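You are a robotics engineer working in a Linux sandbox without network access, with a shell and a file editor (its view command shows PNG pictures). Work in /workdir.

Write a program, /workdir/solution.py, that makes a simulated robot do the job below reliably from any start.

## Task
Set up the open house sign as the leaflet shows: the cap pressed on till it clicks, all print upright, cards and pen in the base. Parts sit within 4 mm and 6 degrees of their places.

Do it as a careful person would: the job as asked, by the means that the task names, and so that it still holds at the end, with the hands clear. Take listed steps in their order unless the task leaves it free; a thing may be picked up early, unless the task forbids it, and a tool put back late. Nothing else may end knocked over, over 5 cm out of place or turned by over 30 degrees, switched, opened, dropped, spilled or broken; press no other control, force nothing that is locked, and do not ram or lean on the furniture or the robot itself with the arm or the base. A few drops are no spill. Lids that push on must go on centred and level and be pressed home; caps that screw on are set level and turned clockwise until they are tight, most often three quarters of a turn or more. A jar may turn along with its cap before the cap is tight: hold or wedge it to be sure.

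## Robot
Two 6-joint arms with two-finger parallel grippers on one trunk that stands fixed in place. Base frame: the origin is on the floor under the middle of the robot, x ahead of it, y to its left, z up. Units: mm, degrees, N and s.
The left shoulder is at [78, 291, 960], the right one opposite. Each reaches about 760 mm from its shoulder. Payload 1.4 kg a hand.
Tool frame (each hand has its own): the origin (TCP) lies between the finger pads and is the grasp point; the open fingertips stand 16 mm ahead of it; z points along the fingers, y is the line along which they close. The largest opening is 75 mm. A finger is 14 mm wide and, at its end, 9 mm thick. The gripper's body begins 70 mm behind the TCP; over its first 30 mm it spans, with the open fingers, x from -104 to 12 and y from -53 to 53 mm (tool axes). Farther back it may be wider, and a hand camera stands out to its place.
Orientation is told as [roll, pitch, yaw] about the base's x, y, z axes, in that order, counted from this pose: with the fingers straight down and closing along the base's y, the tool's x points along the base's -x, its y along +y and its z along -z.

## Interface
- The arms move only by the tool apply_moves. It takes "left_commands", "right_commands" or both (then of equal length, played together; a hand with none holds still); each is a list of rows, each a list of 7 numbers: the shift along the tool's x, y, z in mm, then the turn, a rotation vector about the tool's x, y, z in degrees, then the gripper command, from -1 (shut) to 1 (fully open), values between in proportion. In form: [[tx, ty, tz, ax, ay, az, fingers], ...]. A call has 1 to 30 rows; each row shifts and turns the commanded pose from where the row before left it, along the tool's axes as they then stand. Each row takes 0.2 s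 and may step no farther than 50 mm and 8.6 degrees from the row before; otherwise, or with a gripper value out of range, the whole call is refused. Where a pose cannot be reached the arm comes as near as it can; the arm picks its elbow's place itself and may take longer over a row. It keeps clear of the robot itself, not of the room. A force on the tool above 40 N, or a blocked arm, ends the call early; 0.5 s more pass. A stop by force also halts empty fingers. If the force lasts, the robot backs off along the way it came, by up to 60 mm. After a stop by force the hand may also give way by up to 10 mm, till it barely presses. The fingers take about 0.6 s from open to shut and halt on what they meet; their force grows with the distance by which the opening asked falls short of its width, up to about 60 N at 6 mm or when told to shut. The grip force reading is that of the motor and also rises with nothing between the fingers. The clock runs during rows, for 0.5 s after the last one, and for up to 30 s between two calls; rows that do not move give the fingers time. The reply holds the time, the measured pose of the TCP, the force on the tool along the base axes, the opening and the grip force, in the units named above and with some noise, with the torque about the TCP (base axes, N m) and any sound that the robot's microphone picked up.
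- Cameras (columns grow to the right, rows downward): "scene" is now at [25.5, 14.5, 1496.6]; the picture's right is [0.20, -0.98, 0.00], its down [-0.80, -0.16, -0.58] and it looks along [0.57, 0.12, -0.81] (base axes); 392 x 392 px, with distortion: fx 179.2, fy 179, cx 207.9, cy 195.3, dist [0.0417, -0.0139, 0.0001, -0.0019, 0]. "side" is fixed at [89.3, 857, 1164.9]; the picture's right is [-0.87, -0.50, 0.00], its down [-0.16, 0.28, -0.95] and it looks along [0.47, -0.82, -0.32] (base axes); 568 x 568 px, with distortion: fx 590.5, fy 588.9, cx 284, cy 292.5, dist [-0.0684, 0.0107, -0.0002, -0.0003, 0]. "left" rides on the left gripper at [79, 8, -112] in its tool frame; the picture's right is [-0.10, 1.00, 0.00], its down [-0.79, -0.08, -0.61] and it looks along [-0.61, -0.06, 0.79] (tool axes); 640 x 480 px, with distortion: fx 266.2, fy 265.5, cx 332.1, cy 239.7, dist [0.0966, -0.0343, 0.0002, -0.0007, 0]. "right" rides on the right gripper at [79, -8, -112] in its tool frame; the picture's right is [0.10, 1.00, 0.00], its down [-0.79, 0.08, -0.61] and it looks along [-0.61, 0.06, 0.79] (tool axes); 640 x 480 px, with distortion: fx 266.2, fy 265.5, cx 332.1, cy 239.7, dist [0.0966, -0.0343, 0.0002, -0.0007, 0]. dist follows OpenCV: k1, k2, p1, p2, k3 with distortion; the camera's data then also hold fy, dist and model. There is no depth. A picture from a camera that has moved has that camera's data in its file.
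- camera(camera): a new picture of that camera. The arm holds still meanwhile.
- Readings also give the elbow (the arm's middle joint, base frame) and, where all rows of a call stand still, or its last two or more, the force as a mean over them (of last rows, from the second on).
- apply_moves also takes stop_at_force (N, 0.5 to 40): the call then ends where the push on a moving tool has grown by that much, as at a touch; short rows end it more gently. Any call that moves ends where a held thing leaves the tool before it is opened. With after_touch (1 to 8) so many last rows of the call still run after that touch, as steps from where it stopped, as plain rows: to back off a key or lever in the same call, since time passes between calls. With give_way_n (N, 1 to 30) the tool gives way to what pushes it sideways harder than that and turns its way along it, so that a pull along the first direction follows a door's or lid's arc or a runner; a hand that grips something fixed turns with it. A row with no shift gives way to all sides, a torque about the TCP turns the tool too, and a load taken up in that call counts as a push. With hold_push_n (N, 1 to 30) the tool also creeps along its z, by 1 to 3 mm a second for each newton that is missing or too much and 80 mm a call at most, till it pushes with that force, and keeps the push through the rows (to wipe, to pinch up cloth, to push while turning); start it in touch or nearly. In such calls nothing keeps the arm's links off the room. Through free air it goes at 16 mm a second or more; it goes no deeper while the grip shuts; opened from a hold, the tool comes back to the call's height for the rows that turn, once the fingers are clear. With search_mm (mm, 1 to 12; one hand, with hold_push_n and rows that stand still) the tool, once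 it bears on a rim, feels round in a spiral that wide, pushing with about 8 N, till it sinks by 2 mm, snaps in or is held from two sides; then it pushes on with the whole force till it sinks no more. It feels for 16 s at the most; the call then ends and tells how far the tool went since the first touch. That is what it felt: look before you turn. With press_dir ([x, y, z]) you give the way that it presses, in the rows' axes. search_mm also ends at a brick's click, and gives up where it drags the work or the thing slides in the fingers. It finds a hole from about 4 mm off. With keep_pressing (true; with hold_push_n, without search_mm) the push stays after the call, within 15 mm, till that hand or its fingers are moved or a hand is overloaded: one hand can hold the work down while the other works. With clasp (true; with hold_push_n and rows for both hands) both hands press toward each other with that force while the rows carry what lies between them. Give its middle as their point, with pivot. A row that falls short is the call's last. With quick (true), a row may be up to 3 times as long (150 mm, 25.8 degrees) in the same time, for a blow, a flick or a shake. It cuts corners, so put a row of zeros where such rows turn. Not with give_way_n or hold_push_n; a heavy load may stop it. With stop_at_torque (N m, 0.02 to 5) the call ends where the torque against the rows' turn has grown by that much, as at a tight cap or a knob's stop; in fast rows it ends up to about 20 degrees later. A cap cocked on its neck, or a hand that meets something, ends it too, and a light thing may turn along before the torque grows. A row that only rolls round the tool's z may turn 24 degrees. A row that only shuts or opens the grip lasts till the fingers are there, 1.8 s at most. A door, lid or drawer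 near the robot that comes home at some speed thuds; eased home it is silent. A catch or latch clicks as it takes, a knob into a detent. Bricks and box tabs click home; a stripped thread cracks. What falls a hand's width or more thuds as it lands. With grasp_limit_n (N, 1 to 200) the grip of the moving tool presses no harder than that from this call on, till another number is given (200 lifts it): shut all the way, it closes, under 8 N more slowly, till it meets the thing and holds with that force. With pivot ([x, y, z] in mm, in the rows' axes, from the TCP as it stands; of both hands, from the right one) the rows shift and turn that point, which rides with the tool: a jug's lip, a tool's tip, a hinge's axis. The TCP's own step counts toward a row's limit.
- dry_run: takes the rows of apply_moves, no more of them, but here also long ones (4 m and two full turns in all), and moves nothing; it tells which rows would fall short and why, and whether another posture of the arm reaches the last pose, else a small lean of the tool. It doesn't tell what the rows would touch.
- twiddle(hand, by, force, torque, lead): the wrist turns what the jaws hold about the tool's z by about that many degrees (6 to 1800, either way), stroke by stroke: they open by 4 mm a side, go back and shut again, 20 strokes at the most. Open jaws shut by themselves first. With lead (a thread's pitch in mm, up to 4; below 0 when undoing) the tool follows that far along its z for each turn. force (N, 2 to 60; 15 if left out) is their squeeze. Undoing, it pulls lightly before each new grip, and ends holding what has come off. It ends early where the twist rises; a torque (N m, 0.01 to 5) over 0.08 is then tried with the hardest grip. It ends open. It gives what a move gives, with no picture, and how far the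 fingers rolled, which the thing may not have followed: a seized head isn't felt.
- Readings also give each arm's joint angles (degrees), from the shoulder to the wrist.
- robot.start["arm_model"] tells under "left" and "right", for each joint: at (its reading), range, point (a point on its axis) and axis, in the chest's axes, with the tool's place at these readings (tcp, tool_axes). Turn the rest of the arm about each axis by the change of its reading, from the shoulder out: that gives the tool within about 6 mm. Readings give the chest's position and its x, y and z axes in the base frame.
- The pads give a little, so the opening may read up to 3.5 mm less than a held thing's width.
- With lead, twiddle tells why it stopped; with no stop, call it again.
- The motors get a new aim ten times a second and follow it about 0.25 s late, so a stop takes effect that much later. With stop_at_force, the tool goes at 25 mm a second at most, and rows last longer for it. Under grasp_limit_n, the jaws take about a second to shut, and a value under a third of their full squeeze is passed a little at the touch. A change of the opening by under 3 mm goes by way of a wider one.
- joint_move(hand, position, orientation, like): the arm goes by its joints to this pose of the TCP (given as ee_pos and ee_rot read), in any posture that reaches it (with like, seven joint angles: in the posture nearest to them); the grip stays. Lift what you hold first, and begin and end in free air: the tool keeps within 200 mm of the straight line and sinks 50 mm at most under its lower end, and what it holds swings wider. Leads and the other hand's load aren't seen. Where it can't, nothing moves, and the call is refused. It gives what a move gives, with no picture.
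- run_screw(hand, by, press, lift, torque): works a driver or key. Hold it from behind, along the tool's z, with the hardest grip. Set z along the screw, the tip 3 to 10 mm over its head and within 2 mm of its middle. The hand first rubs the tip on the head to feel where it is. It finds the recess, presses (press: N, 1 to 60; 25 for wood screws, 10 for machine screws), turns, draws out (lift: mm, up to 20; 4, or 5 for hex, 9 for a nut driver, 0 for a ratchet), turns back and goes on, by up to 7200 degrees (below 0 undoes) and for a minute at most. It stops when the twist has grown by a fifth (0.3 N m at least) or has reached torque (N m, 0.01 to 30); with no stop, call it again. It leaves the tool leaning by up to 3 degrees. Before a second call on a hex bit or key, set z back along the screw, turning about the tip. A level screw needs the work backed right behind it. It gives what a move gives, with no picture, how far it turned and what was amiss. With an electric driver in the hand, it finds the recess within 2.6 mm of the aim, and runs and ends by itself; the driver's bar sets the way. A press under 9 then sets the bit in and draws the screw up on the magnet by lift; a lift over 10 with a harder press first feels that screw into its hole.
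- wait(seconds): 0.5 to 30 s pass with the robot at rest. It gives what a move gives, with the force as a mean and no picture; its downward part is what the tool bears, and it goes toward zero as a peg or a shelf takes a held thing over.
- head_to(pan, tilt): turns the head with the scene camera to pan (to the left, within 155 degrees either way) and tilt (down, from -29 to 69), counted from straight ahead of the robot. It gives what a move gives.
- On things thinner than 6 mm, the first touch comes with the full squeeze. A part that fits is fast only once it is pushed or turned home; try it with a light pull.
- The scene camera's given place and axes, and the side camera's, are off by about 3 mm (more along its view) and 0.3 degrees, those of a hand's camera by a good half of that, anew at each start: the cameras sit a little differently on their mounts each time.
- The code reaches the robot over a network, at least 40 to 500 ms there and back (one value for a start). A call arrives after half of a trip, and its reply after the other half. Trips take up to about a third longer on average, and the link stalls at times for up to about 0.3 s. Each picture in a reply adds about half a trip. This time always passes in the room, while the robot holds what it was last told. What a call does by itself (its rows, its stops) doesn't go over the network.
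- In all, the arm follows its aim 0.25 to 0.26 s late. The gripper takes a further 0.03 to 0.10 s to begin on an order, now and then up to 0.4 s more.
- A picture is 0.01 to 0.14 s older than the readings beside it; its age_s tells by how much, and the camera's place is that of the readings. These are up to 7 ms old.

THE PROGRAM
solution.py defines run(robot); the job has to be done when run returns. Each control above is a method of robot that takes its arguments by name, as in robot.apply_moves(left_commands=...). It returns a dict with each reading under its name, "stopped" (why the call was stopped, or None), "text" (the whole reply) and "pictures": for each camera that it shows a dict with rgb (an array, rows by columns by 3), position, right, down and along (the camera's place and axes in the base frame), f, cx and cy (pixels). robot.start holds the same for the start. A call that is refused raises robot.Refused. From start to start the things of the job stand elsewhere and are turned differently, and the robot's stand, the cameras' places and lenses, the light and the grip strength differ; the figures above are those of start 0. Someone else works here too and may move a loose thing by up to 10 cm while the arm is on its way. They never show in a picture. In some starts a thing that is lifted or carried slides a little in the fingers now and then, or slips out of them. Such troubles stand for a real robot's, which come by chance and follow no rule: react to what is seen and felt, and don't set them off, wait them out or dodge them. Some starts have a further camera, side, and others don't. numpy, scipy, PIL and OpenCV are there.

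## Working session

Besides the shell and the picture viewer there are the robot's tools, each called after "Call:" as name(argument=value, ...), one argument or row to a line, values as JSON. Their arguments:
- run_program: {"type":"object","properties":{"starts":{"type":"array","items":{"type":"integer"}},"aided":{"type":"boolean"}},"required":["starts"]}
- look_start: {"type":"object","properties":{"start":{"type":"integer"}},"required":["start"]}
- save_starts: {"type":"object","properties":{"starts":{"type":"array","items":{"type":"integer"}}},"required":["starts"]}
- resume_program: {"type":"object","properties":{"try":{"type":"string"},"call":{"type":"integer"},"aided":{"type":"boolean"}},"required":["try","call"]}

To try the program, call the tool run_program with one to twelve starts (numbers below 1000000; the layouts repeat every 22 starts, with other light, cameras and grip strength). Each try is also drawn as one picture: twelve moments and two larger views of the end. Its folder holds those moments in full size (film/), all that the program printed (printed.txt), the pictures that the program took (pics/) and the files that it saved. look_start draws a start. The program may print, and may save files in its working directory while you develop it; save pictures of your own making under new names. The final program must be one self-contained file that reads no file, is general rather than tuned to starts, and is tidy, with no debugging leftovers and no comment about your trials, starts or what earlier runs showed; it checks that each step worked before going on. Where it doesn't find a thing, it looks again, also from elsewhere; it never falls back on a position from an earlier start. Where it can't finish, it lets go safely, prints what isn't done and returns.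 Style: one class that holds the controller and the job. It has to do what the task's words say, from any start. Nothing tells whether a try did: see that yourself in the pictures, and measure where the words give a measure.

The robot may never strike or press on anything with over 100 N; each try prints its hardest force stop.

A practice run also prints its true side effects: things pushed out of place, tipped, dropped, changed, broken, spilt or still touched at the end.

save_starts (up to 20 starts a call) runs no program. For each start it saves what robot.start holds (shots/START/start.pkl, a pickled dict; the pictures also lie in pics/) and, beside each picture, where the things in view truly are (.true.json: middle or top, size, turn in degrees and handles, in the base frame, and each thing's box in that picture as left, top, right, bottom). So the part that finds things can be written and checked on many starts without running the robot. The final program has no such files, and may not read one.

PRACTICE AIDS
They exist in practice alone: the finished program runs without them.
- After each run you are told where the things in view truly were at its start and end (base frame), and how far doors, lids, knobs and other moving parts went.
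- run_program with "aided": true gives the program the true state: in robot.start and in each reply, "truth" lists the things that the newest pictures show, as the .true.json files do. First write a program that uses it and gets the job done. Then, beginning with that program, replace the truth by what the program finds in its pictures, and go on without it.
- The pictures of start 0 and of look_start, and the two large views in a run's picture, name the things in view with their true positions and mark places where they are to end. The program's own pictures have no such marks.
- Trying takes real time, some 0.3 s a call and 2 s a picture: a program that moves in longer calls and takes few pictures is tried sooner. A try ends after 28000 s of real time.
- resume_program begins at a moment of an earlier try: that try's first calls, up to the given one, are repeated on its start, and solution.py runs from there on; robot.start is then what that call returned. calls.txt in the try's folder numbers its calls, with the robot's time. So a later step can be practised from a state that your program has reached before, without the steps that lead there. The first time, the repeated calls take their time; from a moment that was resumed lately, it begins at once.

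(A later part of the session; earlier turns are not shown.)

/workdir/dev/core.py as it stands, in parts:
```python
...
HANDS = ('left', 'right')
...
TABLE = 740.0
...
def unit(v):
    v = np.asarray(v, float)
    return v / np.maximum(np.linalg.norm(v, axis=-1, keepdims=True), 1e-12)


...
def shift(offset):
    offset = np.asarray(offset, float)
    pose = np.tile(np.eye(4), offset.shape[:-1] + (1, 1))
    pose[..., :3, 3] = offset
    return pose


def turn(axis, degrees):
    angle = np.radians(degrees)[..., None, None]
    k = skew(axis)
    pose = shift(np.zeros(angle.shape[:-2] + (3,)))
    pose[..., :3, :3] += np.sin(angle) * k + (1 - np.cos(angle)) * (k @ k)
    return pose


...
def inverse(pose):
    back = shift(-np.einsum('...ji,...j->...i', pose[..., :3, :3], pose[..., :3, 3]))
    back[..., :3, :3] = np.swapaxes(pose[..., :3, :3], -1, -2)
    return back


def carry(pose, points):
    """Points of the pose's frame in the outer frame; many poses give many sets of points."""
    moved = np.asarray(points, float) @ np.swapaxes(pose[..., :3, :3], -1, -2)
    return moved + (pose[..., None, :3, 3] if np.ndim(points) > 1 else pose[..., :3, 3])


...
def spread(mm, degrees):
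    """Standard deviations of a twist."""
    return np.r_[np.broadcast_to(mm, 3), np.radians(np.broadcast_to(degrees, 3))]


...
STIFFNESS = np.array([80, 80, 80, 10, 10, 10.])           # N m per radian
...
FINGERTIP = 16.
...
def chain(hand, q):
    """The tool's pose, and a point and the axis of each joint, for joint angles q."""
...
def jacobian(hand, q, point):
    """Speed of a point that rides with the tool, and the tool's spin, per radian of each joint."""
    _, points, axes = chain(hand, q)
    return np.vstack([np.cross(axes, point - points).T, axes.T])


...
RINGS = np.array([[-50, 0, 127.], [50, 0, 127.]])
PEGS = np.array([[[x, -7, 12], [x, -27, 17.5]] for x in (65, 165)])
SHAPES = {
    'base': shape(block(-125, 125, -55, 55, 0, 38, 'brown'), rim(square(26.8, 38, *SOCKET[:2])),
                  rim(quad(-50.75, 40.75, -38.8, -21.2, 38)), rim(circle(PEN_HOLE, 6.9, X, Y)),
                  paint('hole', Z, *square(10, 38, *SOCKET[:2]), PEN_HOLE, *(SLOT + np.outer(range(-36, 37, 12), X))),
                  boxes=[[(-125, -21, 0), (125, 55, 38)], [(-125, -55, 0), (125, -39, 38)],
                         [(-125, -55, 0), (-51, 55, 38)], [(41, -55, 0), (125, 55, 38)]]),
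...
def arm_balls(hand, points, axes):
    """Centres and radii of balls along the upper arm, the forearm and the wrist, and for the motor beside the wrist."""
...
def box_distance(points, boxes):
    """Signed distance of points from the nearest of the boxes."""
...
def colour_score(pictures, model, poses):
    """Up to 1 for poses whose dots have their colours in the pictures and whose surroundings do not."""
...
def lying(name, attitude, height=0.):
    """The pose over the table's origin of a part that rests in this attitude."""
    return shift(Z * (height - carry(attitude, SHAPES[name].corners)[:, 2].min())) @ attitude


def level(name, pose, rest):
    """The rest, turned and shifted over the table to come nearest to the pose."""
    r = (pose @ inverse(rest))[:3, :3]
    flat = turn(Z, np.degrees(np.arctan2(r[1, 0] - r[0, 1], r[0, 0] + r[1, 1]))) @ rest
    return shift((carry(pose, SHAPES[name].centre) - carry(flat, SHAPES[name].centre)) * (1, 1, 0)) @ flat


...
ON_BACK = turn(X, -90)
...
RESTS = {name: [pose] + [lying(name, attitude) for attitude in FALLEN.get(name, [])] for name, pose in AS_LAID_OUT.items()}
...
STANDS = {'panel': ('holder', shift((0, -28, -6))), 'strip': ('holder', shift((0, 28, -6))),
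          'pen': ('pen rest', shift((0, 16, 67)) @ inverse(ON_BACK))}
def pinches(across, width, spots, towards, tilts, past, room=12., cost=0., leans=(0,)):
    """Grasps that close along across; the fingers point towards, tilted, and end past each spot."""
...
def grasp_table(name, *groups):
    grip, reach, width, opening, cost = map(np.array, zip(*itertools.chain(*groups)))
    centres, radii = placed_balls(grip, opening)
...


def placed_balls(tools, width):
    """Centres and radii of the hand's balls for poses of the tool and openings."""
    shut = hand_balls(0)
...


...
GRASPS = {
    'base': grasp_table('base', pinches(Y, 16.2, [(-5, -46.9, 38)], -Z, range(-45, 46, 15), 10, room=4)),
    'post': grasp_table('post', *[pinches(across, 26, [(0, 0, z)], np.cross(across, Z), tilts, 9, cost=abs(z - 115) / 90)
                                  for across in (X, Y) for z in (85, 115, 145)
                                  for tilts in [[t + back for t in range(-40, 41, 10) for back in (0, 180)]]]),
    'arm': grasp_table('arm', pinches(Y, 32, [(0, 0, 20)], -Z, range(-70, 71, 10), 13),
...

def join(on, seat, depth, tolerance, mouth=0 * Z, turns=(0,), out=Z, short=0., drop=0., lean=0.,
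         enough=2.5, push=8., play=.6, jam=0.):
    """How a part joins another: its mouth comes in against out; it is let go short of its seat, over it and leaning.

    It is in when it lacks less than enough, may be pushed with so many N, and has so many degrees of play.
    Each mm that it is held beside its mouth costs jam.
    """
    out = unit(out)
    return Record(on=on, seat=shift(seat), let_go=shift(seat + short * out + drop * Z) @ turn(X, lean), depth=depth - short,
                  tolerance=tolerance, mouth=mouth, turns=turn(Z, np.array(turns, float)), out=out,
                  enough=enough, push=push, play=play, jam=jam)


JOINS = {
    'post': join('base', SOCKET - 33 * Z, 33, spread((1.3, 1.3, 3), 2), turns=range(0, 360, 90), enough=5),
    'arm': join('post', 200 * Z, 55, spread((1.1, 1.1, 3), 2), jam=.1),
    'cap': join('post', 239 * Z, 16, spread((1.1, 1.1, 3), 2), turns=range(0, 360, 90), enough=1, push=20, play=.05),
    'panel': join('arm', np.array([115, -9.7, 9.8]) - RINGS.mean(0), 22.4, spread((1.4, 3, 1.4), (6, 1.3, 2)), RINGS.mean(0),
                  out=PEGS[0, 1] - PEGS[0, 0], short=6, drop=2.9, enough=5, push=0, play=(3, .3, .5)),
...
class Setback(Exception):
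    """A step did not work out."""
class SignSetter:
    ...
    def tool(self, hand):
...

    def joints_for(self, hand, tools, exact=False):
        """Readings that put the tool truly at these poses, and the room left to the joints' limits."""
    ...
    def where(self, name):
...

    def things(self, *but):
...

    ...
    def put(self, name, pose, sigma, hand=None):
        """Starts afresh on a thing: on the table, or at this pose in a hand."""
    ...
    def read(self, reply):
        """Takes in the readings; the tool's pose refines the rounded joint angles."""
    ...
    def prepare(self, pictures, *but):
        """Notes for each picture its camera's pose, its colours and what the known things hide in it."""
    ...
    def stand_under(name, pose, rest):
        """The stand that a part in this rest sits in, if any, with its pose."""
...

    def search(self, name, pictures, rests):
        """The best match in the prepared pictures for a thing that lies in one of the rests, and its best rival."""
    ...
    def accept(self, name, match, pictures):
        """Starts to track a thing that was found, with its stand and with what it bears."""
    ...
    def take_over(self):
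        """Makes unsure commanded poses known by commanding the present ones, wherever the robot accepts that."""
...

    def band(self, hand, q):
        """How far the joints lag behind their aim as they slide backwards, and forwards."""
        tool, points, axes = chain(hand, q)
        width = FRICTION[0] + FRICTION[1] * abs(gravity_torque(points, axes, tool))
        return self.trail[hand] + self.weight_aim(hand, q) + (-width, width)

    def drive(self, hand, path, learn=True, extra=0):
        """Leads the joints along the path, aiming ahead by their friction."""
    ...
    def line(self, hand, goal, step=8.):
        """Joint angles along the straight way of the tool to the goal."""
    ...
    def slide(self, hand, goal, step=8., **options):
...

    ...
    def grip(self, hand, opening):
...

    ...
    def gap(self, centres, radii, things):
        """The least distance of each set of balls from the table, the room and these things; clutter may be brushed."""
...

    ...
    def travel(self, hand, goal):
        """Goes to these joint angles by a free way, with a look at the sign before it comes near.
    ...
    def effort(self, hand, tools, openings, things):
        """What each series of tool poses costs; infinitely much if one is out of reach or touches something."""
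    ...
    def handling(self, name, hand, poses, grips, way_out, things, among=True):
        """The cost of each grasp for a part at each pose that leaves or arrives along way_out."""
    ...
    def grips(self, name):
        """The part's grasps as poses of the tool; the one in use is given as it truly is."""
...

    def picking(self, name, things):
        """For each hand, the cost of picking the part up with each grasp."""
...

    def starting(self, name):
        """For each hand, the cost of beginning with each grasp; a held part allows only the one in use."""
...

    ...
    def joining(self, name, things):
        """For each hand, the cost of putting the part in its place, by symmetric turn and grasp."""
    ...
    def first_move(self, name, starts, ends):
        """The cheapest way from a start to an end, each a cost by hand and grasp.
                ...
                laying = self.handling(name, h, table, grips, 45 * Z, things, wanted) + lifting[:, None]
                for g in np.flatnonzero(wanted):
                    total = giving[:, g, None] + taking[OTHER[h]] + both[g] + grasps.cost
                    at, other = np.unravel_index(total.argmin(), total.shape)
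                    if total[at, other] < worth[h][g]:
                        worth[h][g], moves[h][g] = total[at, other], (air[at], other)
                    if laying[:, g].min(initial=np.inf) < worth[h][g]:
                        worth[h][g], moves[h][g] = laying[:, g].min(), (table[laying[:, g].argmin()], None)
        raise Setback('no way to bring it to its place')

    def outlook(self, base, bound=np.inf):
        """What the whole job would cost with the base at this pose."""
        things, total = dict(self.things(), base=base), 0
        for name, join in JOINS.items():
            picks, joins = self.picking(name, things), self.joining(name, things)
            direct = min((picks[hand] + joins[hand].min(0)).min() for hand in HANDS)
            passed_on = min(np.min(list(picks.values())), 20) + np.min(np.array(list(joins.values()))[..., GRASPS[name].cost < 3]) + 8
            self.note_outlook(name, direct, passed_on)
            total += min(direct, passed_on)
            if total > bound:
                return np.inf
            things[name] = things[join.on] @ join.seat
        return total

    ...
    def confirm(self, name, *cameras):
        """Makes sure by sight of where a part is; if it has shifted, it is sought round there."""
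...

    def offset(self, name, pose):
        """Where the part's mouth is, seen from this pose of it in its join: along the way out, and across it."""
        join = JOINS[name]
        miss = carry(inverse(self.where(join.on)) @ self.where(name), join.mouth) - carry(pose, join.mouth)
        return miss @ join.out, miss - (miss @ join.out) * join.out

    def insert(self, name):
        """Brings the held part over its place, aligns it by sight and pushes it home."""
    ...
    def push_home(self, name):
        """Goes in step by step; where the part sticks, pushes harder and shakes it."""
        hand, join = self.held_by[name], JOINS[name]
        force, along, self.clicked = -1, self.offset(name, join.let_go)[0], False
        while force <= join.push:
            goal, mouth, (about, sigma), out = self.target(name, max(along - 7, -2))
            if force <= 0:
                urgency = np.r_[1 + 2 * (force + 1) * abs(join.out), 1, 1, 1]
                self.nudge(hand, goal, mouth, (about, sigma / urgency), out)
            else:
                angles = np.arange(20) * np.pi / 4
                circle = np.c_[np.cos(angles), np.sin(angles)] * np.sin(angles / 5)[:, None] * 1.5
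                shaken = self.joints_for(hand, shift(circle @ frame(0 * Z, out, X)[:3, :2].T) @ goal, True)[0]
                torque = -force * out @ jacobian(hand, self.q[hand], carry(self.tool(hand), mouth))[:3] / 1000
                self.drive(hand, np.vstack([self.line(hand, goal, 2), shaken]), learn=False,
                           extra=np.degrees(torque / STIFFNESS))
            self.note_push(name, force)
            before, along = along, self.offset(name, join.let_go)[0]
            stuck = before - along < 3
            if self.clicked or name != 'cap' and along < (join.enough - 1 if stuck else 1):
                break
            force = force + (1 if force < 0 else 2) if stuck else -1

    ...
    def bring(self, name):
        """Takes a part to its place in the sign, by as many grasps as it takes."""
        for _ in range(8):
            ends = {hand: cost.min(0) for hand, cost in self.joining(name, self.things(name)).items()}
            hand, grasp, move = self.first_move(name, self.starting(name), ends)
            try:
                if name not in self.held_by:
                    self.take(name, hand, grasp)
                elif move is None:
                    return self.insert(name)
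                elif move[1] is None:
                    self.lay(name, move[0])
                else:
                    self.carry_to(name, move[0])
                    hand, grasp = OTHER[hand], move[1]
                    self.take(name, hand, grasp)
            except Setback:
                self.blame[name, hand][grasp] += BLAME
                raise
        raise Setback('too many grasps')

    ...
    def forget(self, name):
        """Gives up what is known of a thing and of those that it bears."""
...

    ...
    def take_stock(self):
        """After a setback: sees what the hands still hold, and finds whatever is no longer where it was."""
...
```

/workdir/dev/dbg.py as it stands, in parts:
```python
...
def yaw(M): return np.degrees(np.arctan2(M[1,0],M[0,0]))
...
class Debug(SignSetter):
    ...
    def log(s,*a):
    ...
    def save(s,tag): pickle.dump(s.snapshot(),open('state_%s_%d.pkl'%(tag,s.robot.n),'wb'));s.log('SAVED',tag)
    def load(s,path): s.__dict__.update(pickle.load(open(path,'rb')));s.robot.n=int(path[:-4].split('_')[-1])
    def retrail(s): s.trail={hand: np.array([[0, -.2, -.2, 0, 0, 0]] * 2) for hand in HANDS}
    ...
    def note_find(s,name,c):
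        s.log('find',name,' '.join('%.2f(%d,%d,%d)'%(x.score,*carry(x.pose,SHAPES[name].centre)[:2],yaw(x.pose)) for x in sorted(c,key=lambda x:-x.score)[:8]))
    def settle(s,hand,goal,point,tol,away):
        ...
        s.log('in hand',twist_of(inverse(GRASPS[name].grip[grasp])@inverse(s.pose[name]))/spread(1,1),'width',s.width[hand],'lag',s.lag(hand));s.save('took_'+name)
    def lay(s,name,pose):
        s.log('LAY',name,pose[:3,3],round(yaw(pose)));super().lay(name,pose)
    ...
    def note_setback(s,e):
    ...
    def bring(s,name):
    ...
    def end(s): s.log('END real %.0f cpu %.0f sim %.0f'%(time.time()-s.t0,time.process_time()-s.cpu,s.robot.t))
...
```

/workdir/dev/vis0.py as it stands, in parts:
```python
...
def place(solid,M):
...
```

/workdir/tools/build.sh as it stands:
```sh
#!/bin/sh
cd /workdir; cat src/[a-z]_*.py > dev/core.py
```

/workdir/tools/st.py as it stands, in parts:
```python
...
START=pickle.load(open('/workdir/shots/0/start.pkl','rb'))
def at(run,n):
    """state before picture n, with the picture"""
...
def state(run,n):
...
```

```bash
cd /workdir; cat > /tmp/e.py <<'EOF'
import sys;sys.path.insert(0,'tools');from ed import sub
sub('c','''def print_upright(''','''def propped_pose(pictures, model, pose, rng):
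    """The pose round this one, tilted and raised as if something lay under the model, that best fits the colours."""
    best = pose[None]
    for step in np.geomspace(1, .12, 9):
        shifts, turns = rng.normal(size=(2, 400, 3)) * rng.uniform(size=(400, 1)) * step
        about = shift(model.centre) @ turn(unit(turns), 16 * np.linalg.norm(turns, axis=1)) @ shift(-model.centre)
        tries = shift(20 * shifts) @ best[rng.integers(0, len(best), 400)] @ about
        height = carry(tries, model.corners)[..., 2].min(1) - TABLE
        tries = shift(np.outer(-height.clip(max=0), Z)) @ tries
        best = tries[np.argsort(height.clip(0) / 400 - colour_score(pictures, model, tries))[:12]]
    return Record(score=colour_score(pictures, model, best)[0], pose=best[0], rest=None)


def print_upright(''')
sub('e','''    def search(self, name, pictures, rests):
        """The best match in the prepared pictures for a thing that lies in one of the rests, and its best rival."""
''','''    def search(self, name, pictures, rests, fallen=False):
        """The best match in the prepared pictures for a thing that lies in one of the rests, and its best rival.

        What has fallen may also lie propped on something; such a match has no rest.
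        """
''')
sub('e','''        for c in candidates:
            fits, stand = [], self.stand_under(name, c.pose, c.rest)
''','''        candidates += [propped_pose(pictures, model, c.pose, self.rng) for c in candidates[:4 * fallen]]
        for c in candidates:
            fits, stand = [], self.stand_under(name, c.pose, c.rest)
            sigma, likelihood = (spread(4, 4), .85) if c.rest is None else (spread((4, 4, 2), (1, 1, 3)), 1)
''')
sub('e',"shift(carry(c.pose, model.centre))) * spread((4, 4, 2), (1, 1, 3))","shift(carry(c.pose, model.centre))) * sigma")
sub('e',"c.score *= merits.sum() / (counts.sum() + 12)","c.score *= likelihood * merits.sum() / (counts.sum() + 12)")
sub('e',"pose = level(name, match.pose, shift(TABLE * Z) @ match.rest)","pose = match.pose if match.rest is None else level(name, match.pose, shift(TABLE * Z) @ match.rest)")
sub('e',"""        self.put(name, pose, spread(.3, .2) if steady else spread((1, 1, .8), (1.5, 1.5, 1)))
""","""        self.put(name, pose, spread(*(.3, .2) if steady else (3, 3) if match.rest is None else (1, 1.5)))
""")
sub('h',"match, rival = self.search(name, pictures, rests)","match, rival = self.search(name, pictures, rests, self.area is not None)")
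EOF
python3 /tmp/e.py; sh tools/build.sh; cat > tools/refind.py <<'EOF'
import sys;sys.path.insert(0,'/workdir/tools')
from st import *
def pics(run,lo,k):
    N=sorted(int(f.split('/')[-1][:-4]) for f in glob.glob('/workdir/runs/%s/ov/*.pkl'%run));N=[n for n in N if n>lo][:k]
    L=[at(run,n) for n in N];return L[-1][0],[p for _,p in L],N
CASES=[('032_start279',294,'panel',(497,86,767)),('032_start280',331,'panel',(557,14,773)),('032_start283',302,'panel',(677,-52,753)),('032_start276',315,'panel',(527,-183,752)),('032_start282',421,'strip',(539,-133,750)),('032_start285',260,'cap',(218,277,755))]
if __name__=='__main__':
  T=[]
  for run,lo,name,pt in CASES:
    s,P,N=pics(run,lo,8);s.forget(name);t=time.time()
    s.note_find=lambda n,c:print('  ',' '.join('%.2f%s(%d,%d,%d)'%(x.score,'p'*(x.rest is None),*carry(x.pose,SHAPES[n].centre)) for x in c))
    s.note_track=lambda n,q:print('  tracked',np.round(q,2).tolist())
    s.prepare(P,name,*STANDS.get(name,())[:1]);m,r=s.search(name,P,RESTS[name],True);s.accept(name,m,P)
    print(run,'%.2f rival %.2f'%(m.score,r.score),carry(s.where(name),SHAPES[name].centre)-pt,'normal',s.where(name)[:3,1].round(2).tolist(),'%.0fs'%(time.time()-t))
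    pickle.dump(s.__dict__|{'robot':None,'note_find':None,'note_track':None},open('/tmp/refind_%s.pkl'%run[-3:],'wb'))
    pk=s.picking(name,s.things());print('   picks',{h:np.flatnonzero(np.isfinite(v)).tolist()[:20] for h,v in pk.items()})
    ends={h:c.min(0) for h,c in s.joining(name,s.things(name)).items()}
    try: h,g,mv=s.first_move(name,pk,ends);print('   plan',h,g,mv and mv[1])
    except Setback as e: print('   ',e)
EOF
python3 tools/refind.py
```

```text
   0.09(548,125,744) 0.08(549,91,745) 0.09(531,98,743) 0.04(189,82,815) 0.08(512,99,742) 0.05(509,175,812) 0.13p(547,124,741) 0.22p(530,82,766) 0.06p(525,104,779) 0.06p(193,82,812)
  tracked [0.75, 0.55, 0.8, 0.71, 0.64, 0.39, 0.58, 0.75]
032_start279 0.22 rival 0.06 [32.9 -0.7  1.1] normal [-0.06, -0.33, -0.94] 8s
   picks {'left': [], 'right': []}
    no way to bring it to its place
   0.09(576,3,743) 0.07(546,-24,743) 0.05(615,-16,744) 0.00(177,646,815) 0.03(569,-4,817) 0.05(495,44,813) 0.24p(558,14,774) 0.08p(537,-14,778) 0.09p(616,-30,769) 0.02p(179,643,814)
  tracked [0.56, 0.78, 0.67, 0.79, 0.7, 0.79, 0.94, 0.77]
032_start280 0.24 rival 0.02 [2.3 0.4 0.7] normal [0.03, 0.13, -0.99] 6s
   picks {'left': [], 'right': []}
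    no way to bring it to its place
   0.28(695,-56,744) 0.19(663,-63,743) 0.07(623,-66,816) 0.13(646,-88,742) 0.17(653,-107,742) 0.00(663,-278,815) 0.38p(678,-57,756) 0.21p(660,-63,743) 0.08p(617,-64,814) 0.20p(641,-76,746)
  tracked [0.0, 0.75, 0.0, 0.0, 0.89, 0.9, 0.79, 0.0]
032_start283 0.38 rival 0.00 [ 2.4 -6.5  1.4] normal [-0.13, 0.03, -0.99] 8s
   picks {'left': [], 'right': []}
    no way to bring it to its place
   0.12(527,-181,745) 0.09(551,-246,742) 0.19(568,-193,744) 0.05(555,-179,741) 0.06(581,-159,744) 0.05(542,-215,742) 0.22p(526,-182,755) 0.09p(553,-233,756) 0.19p(548,-190,766) 0.11p(571,-181,766)
  tracked [0.58, 0.0, 0.0, 0.0, 0.8, 0.59, 0.61, 0.0]
032_start276 0.22 rival 0.00 [0.2 0.8 2.2] normal [0.17, -0.05, -0.98] 8s
   picks {'left': [30], 'right': [26, 28, 30, 32, 34]}
   plan left 30 1
   0.34(534,-126,741) 0.33(534,-126,741) 0.26(518,-113,765) 0.00(626,587,767) 0.17(521,-168,740) 0.13(544,-98,740) 0.40p(533,-126,750) 0.43p(532,-126,751) 0.32p(526,-124,767) 0.12p(627,581,768)
  tracked [0.79, 0.73, 0.0, 0.0, 0.0, 0.67, 0.74, 0.0]
032_start282 0.43 rival 0.12 [-6.8  7.3 -0.7] normal [-0.19, 0.04, -0.98] 6s
   picks {'left': [], 'right': [224]}
   plan right 224 100
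   0.15(208,292,764) 0.11(215,280,764) 0.12(216,274,765) 0.06(800,-33,760) 0.14(801,-34,760) 0.10(801,-33,759) 0.16p(211,284,762) 0.19p(215,274,767) 0.11p(215,275,767) 0.11p(796,-34,762)
  tracked [0.47, 0.0, 0.0, 0.41, 0.0, 0.0, 0.0, 0.0]
032_start285 0.19 rival 0.14 [-2.7 -2.1 12.1] normal [-0.61, 0.07, -0.79] 6s
   picks {'left': [], 'right': []}
    no way to bring it to its place
```

```bash
cd /workdir; cat > /tmp/t1.py <<'EOF'
import sys;sys.path.insert(0,'/workdir/tools')
from st import *
for r,name in (('279','panel'),('280','panel'),('283','panel'),('285','cap')):
    s=SignSetter(Record(start=START));s.__dict__.update(pickle.load(open('/tmp/refind_%s.pkl'%r,'rb')))
    G=GRASPS[name];tools=s.where(name)@G.reach;oth=s.things(name)
    print(r,carry(s.where(name),RINGS).round() if name=='panel' else '')
    for hand in HANDS:
        q,room=s.joints_for(hand,tools);c,rad=placed_balls(tools,G.opening)
        ok=np.flatnonzero(room>3)
        print(' ',hand,len(ok),'of',len(room))
        for i in ok[::max(len(ok)//5,1)]:
            g={k:(box_distance(carry(inverse(p),c[i]),SHAPES[k].boxes)-rad).min() for k,p in oth.items()};g['table']=(c[i][:,2]-TABLE-rad).min();g['keep']=(box_distance(c[i],s.keep_out)-rad).min()
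            ac,ar=arm_balls(hand,*chain(hand,q[i])[1:])
            print('    ',i,'room %d'%room[i],{k:round(v) for k,v in g.items() if v<4},'arm %d'%s.gap(ac,ar,oth))
EOF
python3 /tmp/t1.py
```

```text
279 [[597. 119. 752.]
 [577.  27. 785.]]
  left 0 of 36
  right 0 of 36
280 [[562.  90. 784.]
 [635.  23. 777.]]
  left 0 of 36
  right 0 of 36
283 [[723.   4. 750.]
 [747. -93. 744.]]
  left 0 of 36
  right 0 of 36
285 
  left 4 of 60
     53 room 13 {'base': -5, 'post': 0, 'table': -26} arm -34
     55 room 27 {'base': 0, 'table': 3} arm -20
     57 room 41 {} arm 0
     59 room 35 {'keep': -27} arm 31
  right 0 of 60
```

```bash
cd /workdir; cat > tools/feas.py <<'EOF'
import sys;sys.path.insert(0,'/workdir/tools')
from st import *
# share of random fallen poses from which a part can be picked / brought
rng=np.random.default_rng(0)
for name in sys.argv[1:]:
    res=[];t=time.time()
    for run in ('031_start270','031_start272','031_start274','031_start277'):
        order=['base']+list(JOINS);prev=order[order.index(name)-1]
        f=glob.glob('/workdir/runs/%s/state_done_%s_*.pkl'%(run,prev))[0];s=state(run,int(f[:-4].split('_')[-1]));s.blame={(n,h):0*g.cost for n,g in GRASPS.items() for h in HANDS}
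        a=carry(s.where(name),SHAPES[name].centre)[:2];b=s.where('base')[:2,3];k=0
        ends={h:c.min(0) for h,c in s.joining(name,s.things(name)).items()}
        while k<12:
            xy=a+(b-a)*rng.uniform(0,.8)+rng.normal(size=2)*50;rests=RESTS[name][name in ('panel','strip','pen'):];rest=rests[rng.integers(len(rests))]
            P=shift((*xy,TABLE))@turn(Z,rng.uniform(0,360))@shift(-carry(rest,SHAPES[name].centre)*(1,1,0))@rest
            pts=carry(P,SHAPES[name].points)
            if min(box_distance(carry(inverse(p),pts),SHAPES[o].boxes).min() for o,p in s.things(name).items())<1: continue
            k+=1;s.pose[name]=P;pk=s.picking(name,s.things());can=any(np.isfinite(v).any() for v in pk.values())
            direct=any(np.isfinite(pk[h]+ends[h]).any() for h in HANDS);way=direct
            if can and not direct:
                try: s.first_move(name,pk,ends);way=True
                except Setback: pass
            res.append((can,direct,way))
    print(name,'pick, direct, any way',np.mean(res,0).round(2).tolist(),'%.0fs'%(time.time()-t),flush=True)
EOF
(timeout 500 python3 tools/feas.py panel & timeout 500 python3 tools/feas.py strip & timeout 500 python3 tools/feas.py cap pen & wait); nproc
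```

```text
panel pick, direct, any way [0.31, 0.1, 0.19] 141s
cap pick, direct, any way [1.0, 0.67, 1.0] 185s
pen pick, direct, any way [0.75, 0.0, 0.75] 84s
2
```

```bash
cd /workdir; cat > /tmp/e.py <<'EOF'
import sys;sys.path.insert(0,'tools');from ed import sub
sub('d',"pinches(X, 22, RINGS, Y, (-30, -15, 0), 2, room=9, cost=3.)","pinches(X, 22, RINGS, Y, range(-45, 46, 15), 0, room=6, cost=3.)")
EOF
python3 /tmp/e.py; sh tools/build.sh; (timeout 550 python3 tools/feas.py panel &  timeout 550 python3 tools/refind.py 2>&1 | grep -v "^   0\.\|tracked" & wait)
```

```text
032_start279 0.22 rival 0.06 [32.9 -0.7  1.1] normal [-0.06, -0.33, -0.94] 14s
Traceback (most recent call last):
  File "/workdir/tools/refind.py", line 16, in <module>
    pk=s.picking(name,s.things());print('   picks',{h:np.flatnonzero(np.isfinite(v)).tolist()[:20] for h,v in pk.items()})
  File "/workdir/dev/core.py", line 1412, in picking
    return {hand: self.handling(name, hand, pose[None], grasps.reach, 45 * Z, others)[0] + grasps.cost + self.blame[name, hand]
                  ~~~~~~~~~~~~~~~~~~~~~~~~~~~~~~~~~~~~~~~~~~~~~~~~~~~~~~~~~~~~~~~~~~~~~~~~~~~~~~~~~~~~~^~~~~~~~~~~~~~~~~~~~~~~~
ValueError: operands could not be broadcast together with shapes (50,) (36,) 
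panel pick, direct, any way [0.54, 0.1, 0.27] 379s
```

```bash
cd /workdir; grep -n "^class \|^    s=\|Dropper(" solution.py | tail -5; grep -n "'panel': grasp_table" -A2 src/d_job.py; ps aux | grep "tools/" | grep -v grep | head
```

```text
750:class SignSetter:
2043:class Link:
2057:class Debug(SignSetter):
2149:class Dropper(Debug):
2163:    s=Debug(robot)
67:    'panel': grasp_table('panel', pinches(X, 22, RINGS, Y, range(-50, 1, 10), 5, room=9),
68-                         pinches(X, 22, RINGS, Y, range(-45, 46, 15), 0, room=6, cost=3.)),
69-    'strip': grasp_table('strip', *[pinches(Y, 4, [(x, 0, 34)], -Z, range(-75, 76, 15), 9, room=8, cost=abs(x) / 150,
```

```bash
cd /workdir; cat > /tmp/e.py <<'EOF'
import sys;sys.path.insert(0,'tools');from ed import sub
sub('d',"""pinches(X, 22, RINGS, Y, range(-50, 1, 10), 5, room=9),
                         pinches(X, 22, RINGS, Y, range(-45, 46, 15), 0, room=6, cost=3.)),""","""pinches(X, 22, RINGS, Y, range(-50, 1, 10), 5, room=9),
                         pinches(X, 22, RINGS, Y, range(-45, 46, 15), 1.5, room=7, cost=6.),
                         pinches(X, 22, RINGS, -Y, range(0, 51, 10), 5, room=9, cost=1.)),""")
sub('d',"out=PEGS[0, 1] - PEGS[0, 0], short=6,","(0, 180), PEGS[0, 1] - PEGS[0, 0], short=6,")
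sub('f',"""        grasps, grips, things = GRASPS[name], self.grips(name), self.things(name)
""","""        grasps, grips, things = GRASPS[name], self.grips(name), self.things(name)
""")
sub('f',"for passes in range(8):     # first","for passes in range(8 * np.isfinite(list(starts.values())).any()):     # first")
EOF
python3 /tmp/e.py; sh tools/build.sh; sed -i "s/s.forget(name);t=time.time()/s.forget(name);t=time.time();s.blame={(n,h):0*g.cost for n,g in GRASPS.items() for h in HANDS}/" tools/refind.py; (timeout 550 python3 tools/feas.py panel &  timeout 550 python3 tools/refind.py 2>&1 | grep -v "^   0\.\|tracked" & wait)
```

```text
panel pick, direct, any way [0.48, 0.1, 0.44] 246s
032_start279 0.22 rival 0.06 [32.9 -0.7  1.1] normal [-0.06, -0.33, -0.94] 13s
   picks {'left': [48], 'right': []}
   plan left 48 3
032_start280 0.24 rival 0.02 [2.3 0.4 0.7] normal [0.03, 0.13, -0.99] 11s
   picks {'left': [34, 36], 'right': [36, 49]}
    no way to bring it to its place
032_start283 0.38 rival 0.00 [ 2.4 -6.5  1.4] normal [-0.13, 0.03, -0.99] 11s
   picks {'left': [], 'right': []}
    no way to bring it to its place
032_start276 0.22 rival 0.00 [0.2 0.8 2.2] normal [0.17, -0.05, -0.98] 14s
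   picks {'left': [39], 'right': [26, 28, 30, 32, 39, 41, 43, 45]}
   plan left 39 56
032_start282 0.43 rival 0.12 [-6.8  7.3 -0.7] normal [-0.19, 0.04, -0.98] 10s
   picks {'left': [], 'right': [224]}
   plan right 224 100
032_start285 0.19 rival 0.14 [-2.7 -2.1 12.1] normal [-0.61, 0.07, -0.79] 8s
   picks {'left': [], 'right': []}
    no way to bring it to its place
```

```bash
cd /workdir; cat tools/res.sh; ls runs/032_start283/*.pkl runs/032_start280/*.pkl runs/032_start282/*.pkl runs/032_start279/*.pkl | grep setback | tr '\n' ' '; cat > /tmp/e.py <<'EOF'
import sys;sys.path.insert(0,'tools');from ed import sub
sub('d','''

def join(on,''','''
# Two fingertips, set on the face of a part that has fallen flat.
PRESSES = {'panel': grasp_table('panel', pinches(X, 60, [(0, 0, z) for z in (15, 52, 90)], Y, range(-40, 41, 20), -5, room=0),
                                pinches(Z, 60, [(x, 0, 52) for x in (-65, 0, 65)], Y, range(-40, 41, 20), -5, room=0)),
           'strip': grasp_table('strip', pinches(X, 45, [(x, 0, 21) for x in (-40, 0, 40)], Y, range(-40, 41, 20), -5, room=0)),
           'cards': grasp_table('cards', pinches(X, 45, [(0, 0, 25)], Y, range(-40, 41, 20), -11, room=0))}


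def join(on,''')
sub('f','''    def outlook(self''','''    def best_drag(self, name, ends):
        """The hand, its press and the poses through which to drag a flat part to where it can be picked up."""
        model, things, presses = SHAPES[name], self.things(name), PRESSES[name]
        start = level(name, self.pose[name], shift(TABLE * Z) @ lying(name, ON_BACK))
        middle = carry(start, model.centre)
        moves = self.rng.normal(size=(1500, 1, 3)) * (70, 70, 45) * np.linspace(0, 1, 9)[:, None]
        ways = shift(middle + moves * (1, 1, 0)) @ turn(Z, moves[..., 2]) @ shift(-middle) @ start
        touching = sum((box_distance(carry(inverse(pose) @ ways, model.points), SHAPES[other].boxes) < 8).sum(-1)
                       for other, pose in things.items())
        corners = carry(ways[:, -1], model.corners)[..., :2]
        cost = (touching.mean(1) + touching[:, -1] + 3 * np.diff(touching).clip(0).sum(1) + np.linalg.norm(moves[:, -1], axis=1) / 15
                + np.maximum(self.area[0] - corners, corners - self.area[1]).max((1, 2)).clip(0))
        ways, cost = ways[np.argsort(cost)[:500]], np.sort(cost)[:500]
        cost += np.hstack([self.handling(name, hand, ways[:, -1], GRASPS[name].grip, 45 * Z, things) + GRASPS[name].cost
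                           + ends[hand].clip(max=15) for hand in HANDS]).min(1)
        raised = abs((self.pose[name] - start) @ presses.grip @ shift(FINGERTIP * Z))[:, 2, 3]
        tools = ways[:, None, ::2] @ presses.grip[:, None]
        cost = np.array([self.effort(hand, tools, presses.opening, things) for hand in HANDS]) + cost[:, None] + raised / 2
        if np.isinf(cost.min()):
            raise Setback('there is no way to drag it')
        hand, way, press = np.unravel_index(cost.argmin(), cost.shape)
        return HANDS[hand], press, ways[way]

    def outlook(self''')
sub('f',"""        raise Setback('no way to bring it to its place')""","""        raise NoWay('no way to bring it to its place')""")
sub('e','''class SignSetter:''','''class NoWay(Setback):
    """No grasps lead from where a part is to its place."""


class SignSetter:''')
sub('e','''    def band(self, hand, q):''','''    def force_aim(self, hand, point, force):
        """The degrees of aim that make the hand push with this force at a point."""
        return np.degrees(force @ jacobian(hand, self.q[hand], point)[:3] / 1000 / STIFFNESS)

    def band(self, hand, q):''')
sub('g',"""                torque = -force * out @ jacobian(hand, self.q[hand], carry(self.tool(hand), mouth))[:3] / 1000
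                self.drive(hand, np.vstack([self.line(hand, goal, 2), shaken]), learn=False,
                           extra=np.degrees(torque / STIFFNESS))
""","""                self.drive(hand, np.vstack([self.line(hand, goal, 2), shaken]), learn=False,
                           extra=self.force_aim(hand, carry(self.tool(hand), mouth), -force * out))
""")
sub('g','''    def offset(self, name, pose):''','''    def drag(self, name, hand, press, way):
        """Draws a flat part along a way over the table, with two fingertips pressed on it."""
        grip, self.opening[hand] = PRESSES[name].grip[press], PRESSES[name].opening[press]
        self.travel(hand, self.joints_for(hand, shift(30 * Z) @ self.pose[name] @ grip, True)[0])
        self.confirm(name, hand)
        self.slide(hand, self.pose[name] @ grip, 4)
        q = self.joints_for(hand, shift(-4 * Z) @ way @ grip, True)[0]
        path = np.vstack([q[:1]] * 4 + [np.linspace(a, b, 6)[1:] for a, b in zip(q, q[1:])])
        self.drive(hand, path, learn=False, extra=self.force_aim(hand, self.tool(hand)[:3, 3], -5 * Z))
        self.put(name, way[-1], spread((8, 8, 1), (1.5, 1.5, 5)))
        self.slide(hand, shift(50 * Z) @ way[-1] @ grip, 5)
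        self.confirm(name, hand)

    def offset(self, name, pose):''')
sub('g',"""            hand, grasp, move = self.first_move(name, self.starting(name), ends)
            try:
""","""            try:
                hand, grasp, move = self.first_move(name, self.starting(name), ends)
            except NoWay:
                if name in self.held_by or name not in PRESSES or abs(self.pose[name][2, 1]) < .7:
                    raise
                self.drag(name, *self.best_drag(name, ends))
                continue
            try:
""")
EOF
python3 /tmp/e.py; sh tools/build.sh; cat > /tmp/t1.py <<'EOF'
import sys;sys.path.insert(0,'/workdir/tools')
from st import *
print({k:len(v.grip) for k,v in PRESSES.items()})
for r,name in (('279','panel'),('280','panel'),('283','panel'),('276','panel'),('282','strip')):
    s=SignSetter(Record(start=START));s.__dict__.update(pickle.load(open('/tmp/refind_%s.pkl'%r,'rb')));t=time.time()
    ends={h:c.min(0) for h,c in s.joining(name,s.things(name)).items()}
    try:
        h,p,w=s.best_drag(name,ends);c=SHAPES[name].centre
        print(r,h,p,carry(w[0],c),round(yaw(w[0])),'->',carry(w[-1],c),round(yaw(w[-1])),'%.0fs'%(time.time()-t))
        s.pose[name]=w[-1];h,g,m=s.first_move(name,s.picking(name,s.things()),ends);print('   then',h,g,m and m[1])
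    except Setback as e: print(r,e)
EOF
python3 /tmp/t1.py
```

```text
#!/bin/sh
# res.sh run statefile : solution.py that resumes from a saved state
cat > /workdir/solution.py <<EOT
import os; os.environ['OMP_NUM_THREADS']='1'
import sys,traceback; sys.path.insert(0,'/workdir/dev')
from dbg import *
def run(robot):
    s=Debug(robot)
    try:
        s.load('/workdir/runs/$1/$2'); ${3:-s.go_on()}
    except Exception: s.log(traceback.format_exc())
    finally: s.end()
EOT
runs/032_start279/state_setback_1039.pkl runs/032_start279/state_setback_112.pkl runs/032_start279/state_setback_217.pkl runs/032_start279/state_setback_296.pkl runs/032_start279/state_setback_35.pkl runs/032_start279/state_setback_355.pkl runs/032_start279/state_setback_415.pkl runs/032_start279/state_setback_474.pkl runs/032_start279/state_setback_540.pkl runs/032_start279/state_setback_603.pkl runs/032_start279/state_setback_666.pkl runs/032_start279/state_setback_729.pkl runs/032_start279/state_setback_791.pkl runs/032_start279/state_setback_855.pkl runs/032_start279/state_setback_917.pkl runs/032_start279/state_setback_978.pkl runs/032_start280/state_setback_164.pkl runs/032_start280/state_setback_245.pkl runs/032_start280/state_setback_333.pkl runs/032_start280/state_setback_34.pkl runs/032_start280/state_setback_392.pkl runs/032_start280/state_setback_453.pkl runs/032_start280/state_setback_507.pkl runs/032_start280/state_setback_563.pkl runs/032_start280/state_setback_616.pkl runs/032_start280/state_setback_67.pkl runs/032_start280/state_setback_676.pkl runs/032_start280/state_setback_707.pkl runs/032_start280/state_setback_771.pkl runs/032_start280/state_setback_827.pkl runs/032_start280/state_setback_893.pkl runs/032_start280/state_setback_958.pkl runs/032_start282/state_setback_176.pkl runs/032_start282/state_setback_262.pkl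 runs/032_start282/state_setback_350.pkl runs/032_start282/state_setback_423.pkl runs/032_start282/state_setback_456.pkl runs/032_start282/state_setback_480.pkl runs/032_start282/state_setback_493.pkl runs/032_start282/state_setback_520.pkl runs/032_start282/state_setback_570.pkl runs/032_start282/state_setback_618.pkl runs/032_start282/state_setback_633.pkl runs/032_start282/state_setback_668.pkl runs/032_start282/state_setback_707.pkl runs/032_start282/state_setback_728.pkl runs/032_start282/state_setback_765.pkl runs/032_start282/state_setback_87.pkl runs/032_start283/state_setback_137.pkl runs/032_start283/state_setback_218.pkl runs/032_start283/state_setback_304.pkl runs/032_start283/state_setback_325.pkl runs/032_start283/state_setback_35.pkl runs/032_start283/state_setback_350.pkl runs/032_start283/state_setback_356.pkl runs/032_start283/state_setback_377.pkl runs/032_start283/state_setback_389.pkl runs/032_start283/state_setback_410.pkl runs/032_start283/state_setback_419.pkl runs/032_start283/state_setback_441.pkl runs/032_start283/state_setback_449.pkl runs/032_start283/state_setback_470.pkl runs/032_start283/state_setback_476.pkl runs/032_start283/state_setback_497.pkl {'panel': 36, 'strip': 30, 'cards': 6}
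279 there is no way to drag it
280 there is no way to drag it
283 there is no way to drag it
276 there is no way to drag it
282 right 22 [ 532.2 -125.7  742. ] 71 -> [ 540.5 -143.8  742. ] 77 33s
   then right 225 92
```

```bash
cd /workdir; cat > /tmp/e.py <<'EOF'
import sys;sys.path.insert(0,'tools');from ed import sub
sub('f',"shift(TABLE * Z) @ lying(name, ON_BACK))","shift(TABLE * Z) @ RESTS[name][name in STANDS])")
EOF
python3 /tmp/e.py; sh tools/build.sh; python3 /tmp/t1.py; python3 - <<'EOF'
import re
s=open('/workdir/dev/dbg.py').read()
s=s.replace("s.robot.n=int(path[:-4].split('_')[-1])","s.robot.n=int(path[:-4].split('_')[-1]);s.blame={k:v if len(v)==len(GRASPS[k[0]].cost) else 0*GRASPS[k[0]].cost for k,v in s.blame.items()}")
s=s.replace("    def lay(s,name,pose):","""    def drag(s,name,hand,press,way):
        c=SHAPES[name].centre;s.log('DRAG',name,hand,press,carry(way[0],c),round(yaw(way[0])),'->',carry(way[-1],c),round(yaw(way[-1])));super().drag(name,hand,press,way);s.log('dragged',carry(s.where(name),c),round(yaw(s.where(name))))
    def lay(s,name,pose):""")
s=s.replace("'%.2f(%d,%d,%d)'%(x.score,*","'%.2f%s(%d,%d,%d)'%(x.score,'p'*(x.rest is None),*")
s+='''
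def recover(s,until):
    """resume after a setback; stop when the part is in"""
    for attempt in range(6):
        try:
            s.take_stock();s.bring(until);return
        except (Setback,s.robot.Refused) as e: s.note_setback(e);s.mishaps[s.at_hand]+=1
Debug.recover=recover
'''
open('/workdir/dev/dbg.py','w').write(s)
EOF
```

```text
{'panel': 36, 'strip': 30, 'cards': 6}
279 left 23 [529.9  85.3 743.6] -102 -> [484.1 122.5 743.6] -178 13s
   then left 42 None
280 right 11 [559.3  14.4 743.6] -43 -> [422.   11.9 743.6] 33 8s
   then right 31 None
283 there is no way to drag it
276 right 12 [ 527.2 -182.2  743.6] 71 -> [ 500.5 -166.9  743.6] 60 18s
   then right 42 None
282 right 22 [ 532.2 -125.7  742. ] 71 -> [ 540.5 -143.8  742. ] 77 33s
   then right 225 92
```

```bash
cd /workdir; cat > /tmp/e.py <<'EOF'
import sys;sys.path.insert(0,'tools');from ed import sub
sub('f',"""        cost += np.hstack([self.handling(name, hand, ways[:, -1], GRASPS[name].grip, 45 * Z, things) + GRASPS[name].cost
                           + ends[hand].clip(max=15) for hand in HANDS]).min(1)
""","""        picking = [self.handling(name, hand, ways[:, -1], GRASPS[name].grip, 45 * Z, things) + GRASPS[name].cost
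                   + ends[hand].clip(max=15) for hand in HANDS]
        cost += np.hstack(picking).min(1).clip(max=np.linalg.norm(carry(ways[:, -1], model.centre)[:, :2], axis=1) / 4)
""")
sub('f','''to drag a flat part to where it can be picked up.''','''to drag a flat part to where it can be picked up, or else nearer.''')
EOF
python3 /tmp/e.py; sh tools/build.sh; sed -i "s/(('279','panel'),('280','panel'),('283','panel'),('276','panel'),('282','strip'))/(('283','panel'),)/" /tmp/t1.py; python3 /tmp/t1.py; ls runs/032_start276/*setback* | tr '\n' ' '
cat > tools/res2.sh <<'EOF'
#!/bin/sh
# res2.sh 'code' statefile... : solution.py that resumes from whichever saved state has this time
code=$1; shift
cat > /workdir/solution.py <<EOT
import os; os.environ['OMP_NUM_THREADS']='1'
import sys,traceback; sys.path.insert(0,'/workdir/dev')
from dbg import *
def run(robot):
    s=Debug(robot)
    try:
        F=['/workdir/runs/'+f for f in "$*".split()]
        s.load(min(F,key=lambda f:abs(pickle.load(open(f,'rb'))['reply']['time_s']-robot.start['time_s']))); $code
    except Exception: s.log(traceback.format_exc())
    finally: s.end()
EOT
EOF
sh tools/res2.sh "s.recover(s.at_hand)" 032_start280/state_setback_333.pkl 032_start282/state_setback_423.pkl 032_start283/state_setback_304.pkl 032_start279/state_setback_296.pkl 032_start276/state_setback_317.pkl
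```

```text
{'panel': 36, 'strip': 30, 'cards': 6}
283 there is no way to drag it
runs/032_start276/state_setback_148.pkl runs/032_start276/state_setback_232.pkl runs/032_start276/state_setback_317.pkl runs/032_start276/state_setback_348.pkl runs/032_start276/state_setback_370.pkl runs/032_start276/state_setback_377.pkl runs/032_start276/state_setback_398.pkl runs/032_start276/state_setback_404.pkl runs/032_start276/state_setback_425.pkl runs/032_start276/state_setback_432.pkl runs/032_start276/state_setback_454.pkl runs/032_start276/state_setback_461.pkl runs/032_start276/state_setback_483.pkl runs/032_start276/state_setback_490.pkl runs/032_start276/state_setback_512.pkl runs/032_start276/state_setback_59.pkl 
```

Call:
resume_program(
  try="032_start280",
  call=333,
  aided=true,
)

```text
start 280: the program crashed; ended at 840 s after 0 calls; force stops 0; side effects: sign cap on the floor; picture: runs/033_start280/film.png
truly, at the start (base frame, mm): sign base middle [450.0, 149.0, 759.0], turned -12.0 degrees; sign post middle [486.0, 262.0, 753.0], turned -89.0 degrees; sign arm middle [651.0, 356.0, 763.0], turned -9.0 degrees; sign panel middle [548.0, -128.0, 815.0], turned -80.0 degrees; open house strip middle [493.0, -137.0, 767.0], turned -80.0 degrees; business card pack middle [379.0, -131.0, 748.0], turned -76.0 degrees; pen middle [353.0, -257.0, 756.0], turned -113.0 degrees; post cap middle [394.0, 408.0, 758.0], turned 6.0 degrees; pen rest middle [353.0, -257.0, 747.0], turned -113.0 degrees; slotted holder middle [521.0, -133.0, 749.0], turned -80.0 degrees; leaflet middle [724.0, -21.0, 873.0], turned -94.0 degrees
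truly, at the end (base frame, mm): sign base middle [449.0, 150.0, 759.0], turned -13.0 degrees; sign post middle [368.0, 191.0, 873.0], turned -103.0 degrees; sign arm middle [448.0, 167.0, 966.0], turned -13.0 degrees; sign panel middle [557.0, 23.0, 774.0], turned -39.0 degrees; open house strip middle [493.0, -137.0, 767.0], turned -80.0 degrees; business card pack middle [379.0, -131.0, 748.0], turned -76.0 degrees; pen middle [353.0, -257.0, 756.0], turned -113.0 degrees; post cap middle [34.0, 1115.0, 15.0], turned -32.0 degrees; slotted holder middle [520.0, -133.0, 749.0], turned -80.0 degrees; leaflet middle [724.0, -21.0, 873.0], turned -94.0 degrees; silk gladiolus middle [474.0, 575.0, 776.0], turned -90.0 degrees; pen rest middle [353.0, -257.0, 747.0], turned -113.0 degrees; silk gladiolus middle [474.0, 650.0, 776.0], turned -90.0 degrees; stem rest middle [466.0, 650.0, 759.0], turned -90.0 degrees; silk gladiolus middle [474.0, 725.0, 776.0], turned -90.0 degrees
Traceback (most recent call last):
  File "solution.py", line 5, in run
    s=Debug(robot)
  File "/workdir/dev/dbg.py", line 37, in __init__
    super().__init__(Link(robot,s.log))
    ~~~~~~~~~~~~~~~~^^^^^^^^^^^^^^^^^^^
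  File "/workdir/dev/core.py", line 790, in __init__
    self.register(hand, robot.start['pictures'][hand])
                        ~~~~~~~~~~~~~~~~~~~~~~~^^^^^^
KeyError: 'left'
```

```bash
cd /workdir; python3 - <<'EOF'
s=open('/workdir/tools/res2.sh').read()
s=s.replace("    s=Debug(robot)\n","    robot.start['pictures']=pickle.load(open('/workdir/shots/0/start.pkl','rb'))['pictures'];s=Debug(robot)\n")
open('/workdir/tools/res2.sh','w').write(s)
s=open('/workdir/dev/dbg.py').read()
s=s.replace('''    """resume after a setback; stop when the part is in"""
''','''    """resume after a setback; stop when the part is in"""
    again=SignSetter.find_again;Debug.find_again=lambda s,n,P:again(s,n,P) if n!='cap' or until=='cap' else None
    s.unsure=set(HANDS);s.take_over()
''')
open('/workdir/dev/dbg.py','w').write(s)
EOF
sh tools/res2.sh "s.recover(s.at_hand)" 032_start280/state_setback_333.pkl 032_start282/state_setback_423.pkl 032_start283/state_setback_304.pkl 032_start279/state_setback_296.pkl 032_start276/state_setback_317.pkl
```

```text
(no output)
```

Call:
resume_program(
  try="032_start280",
  call=333,
  aided=true,
)

```text
start 280: the program ran to its end; ended at 1755 s after 267 calls; force stops 0; side effects: sign cap on the floor; picture: runs/034_start280/film.png
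truly, at the start (base frame, mm): sign base middle [450.0, 149.0, 759.0], turned -12.0 degrees; sign post middle [486.0, 262.0, 753.0], turned -89.0 degrees; sign arm middle [651.0, 356.0, 763.0], turned -9.0 degrees; sign panel middle [548.0, -128.0, 815.0], turned -80.0 degrees; open house strip middle [493.0, -137.0, 767.0], turned -80.0 degrees; business card pack middle [379.0, -131.0, 748.0], turned -76.0 degrees; pen middle [353.0, -257.0, 756.0], turned -113.0 degrees; post cap middle [394.0, 408.0, 758.0], turned 6.0 degrees; pen rest middle [353.0, -257.0, 747.0], turned -113.0 degrees; slotted holder middle [521.0, -133.0, 749.0], turned -80.0 degrees; leaflet middle [724.0, -21.0, 873.0], turned -94.0 degrees
truly, at the end (base frame, mm): sign base middle [449.0, 150.0, 759.0], turned -13.0 degrees; sign post middle [368.0, 192.0, 873.0], turned -103.0 degrees; sign arm middle [449.0, 167.0, 966.0], turned -13.0 degrees; sign panel middle [478.0, 156.0, 893.0], turned -13.0 degrees; open house strip middle [486.0, -144.0, 767.0], turned -76.0 degrees; business card pack middle [379.0, -131.0, 748.0], turned -76.0 degrees; pen middle [353.0, -257.0, 756.0], turned -113.0 degrees; post cap middle [34.0, 1115.0, 15.0], turned -32.0 degrees; slotted holder middle [514.0, -135.0, 749.0], turned -76.0 degrees; leaflet middle [725.0, -21.0, 873.0], turned -94.0 degrees; pen rest middle [353.0, -257.0, 747.0], turned -113.0 degrees
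truly, parts that move: chandelier switch turns from -24 (shut) to 24 (open) degrees: 24 at the start, 24 to 24 on the way, 24 at the end
```

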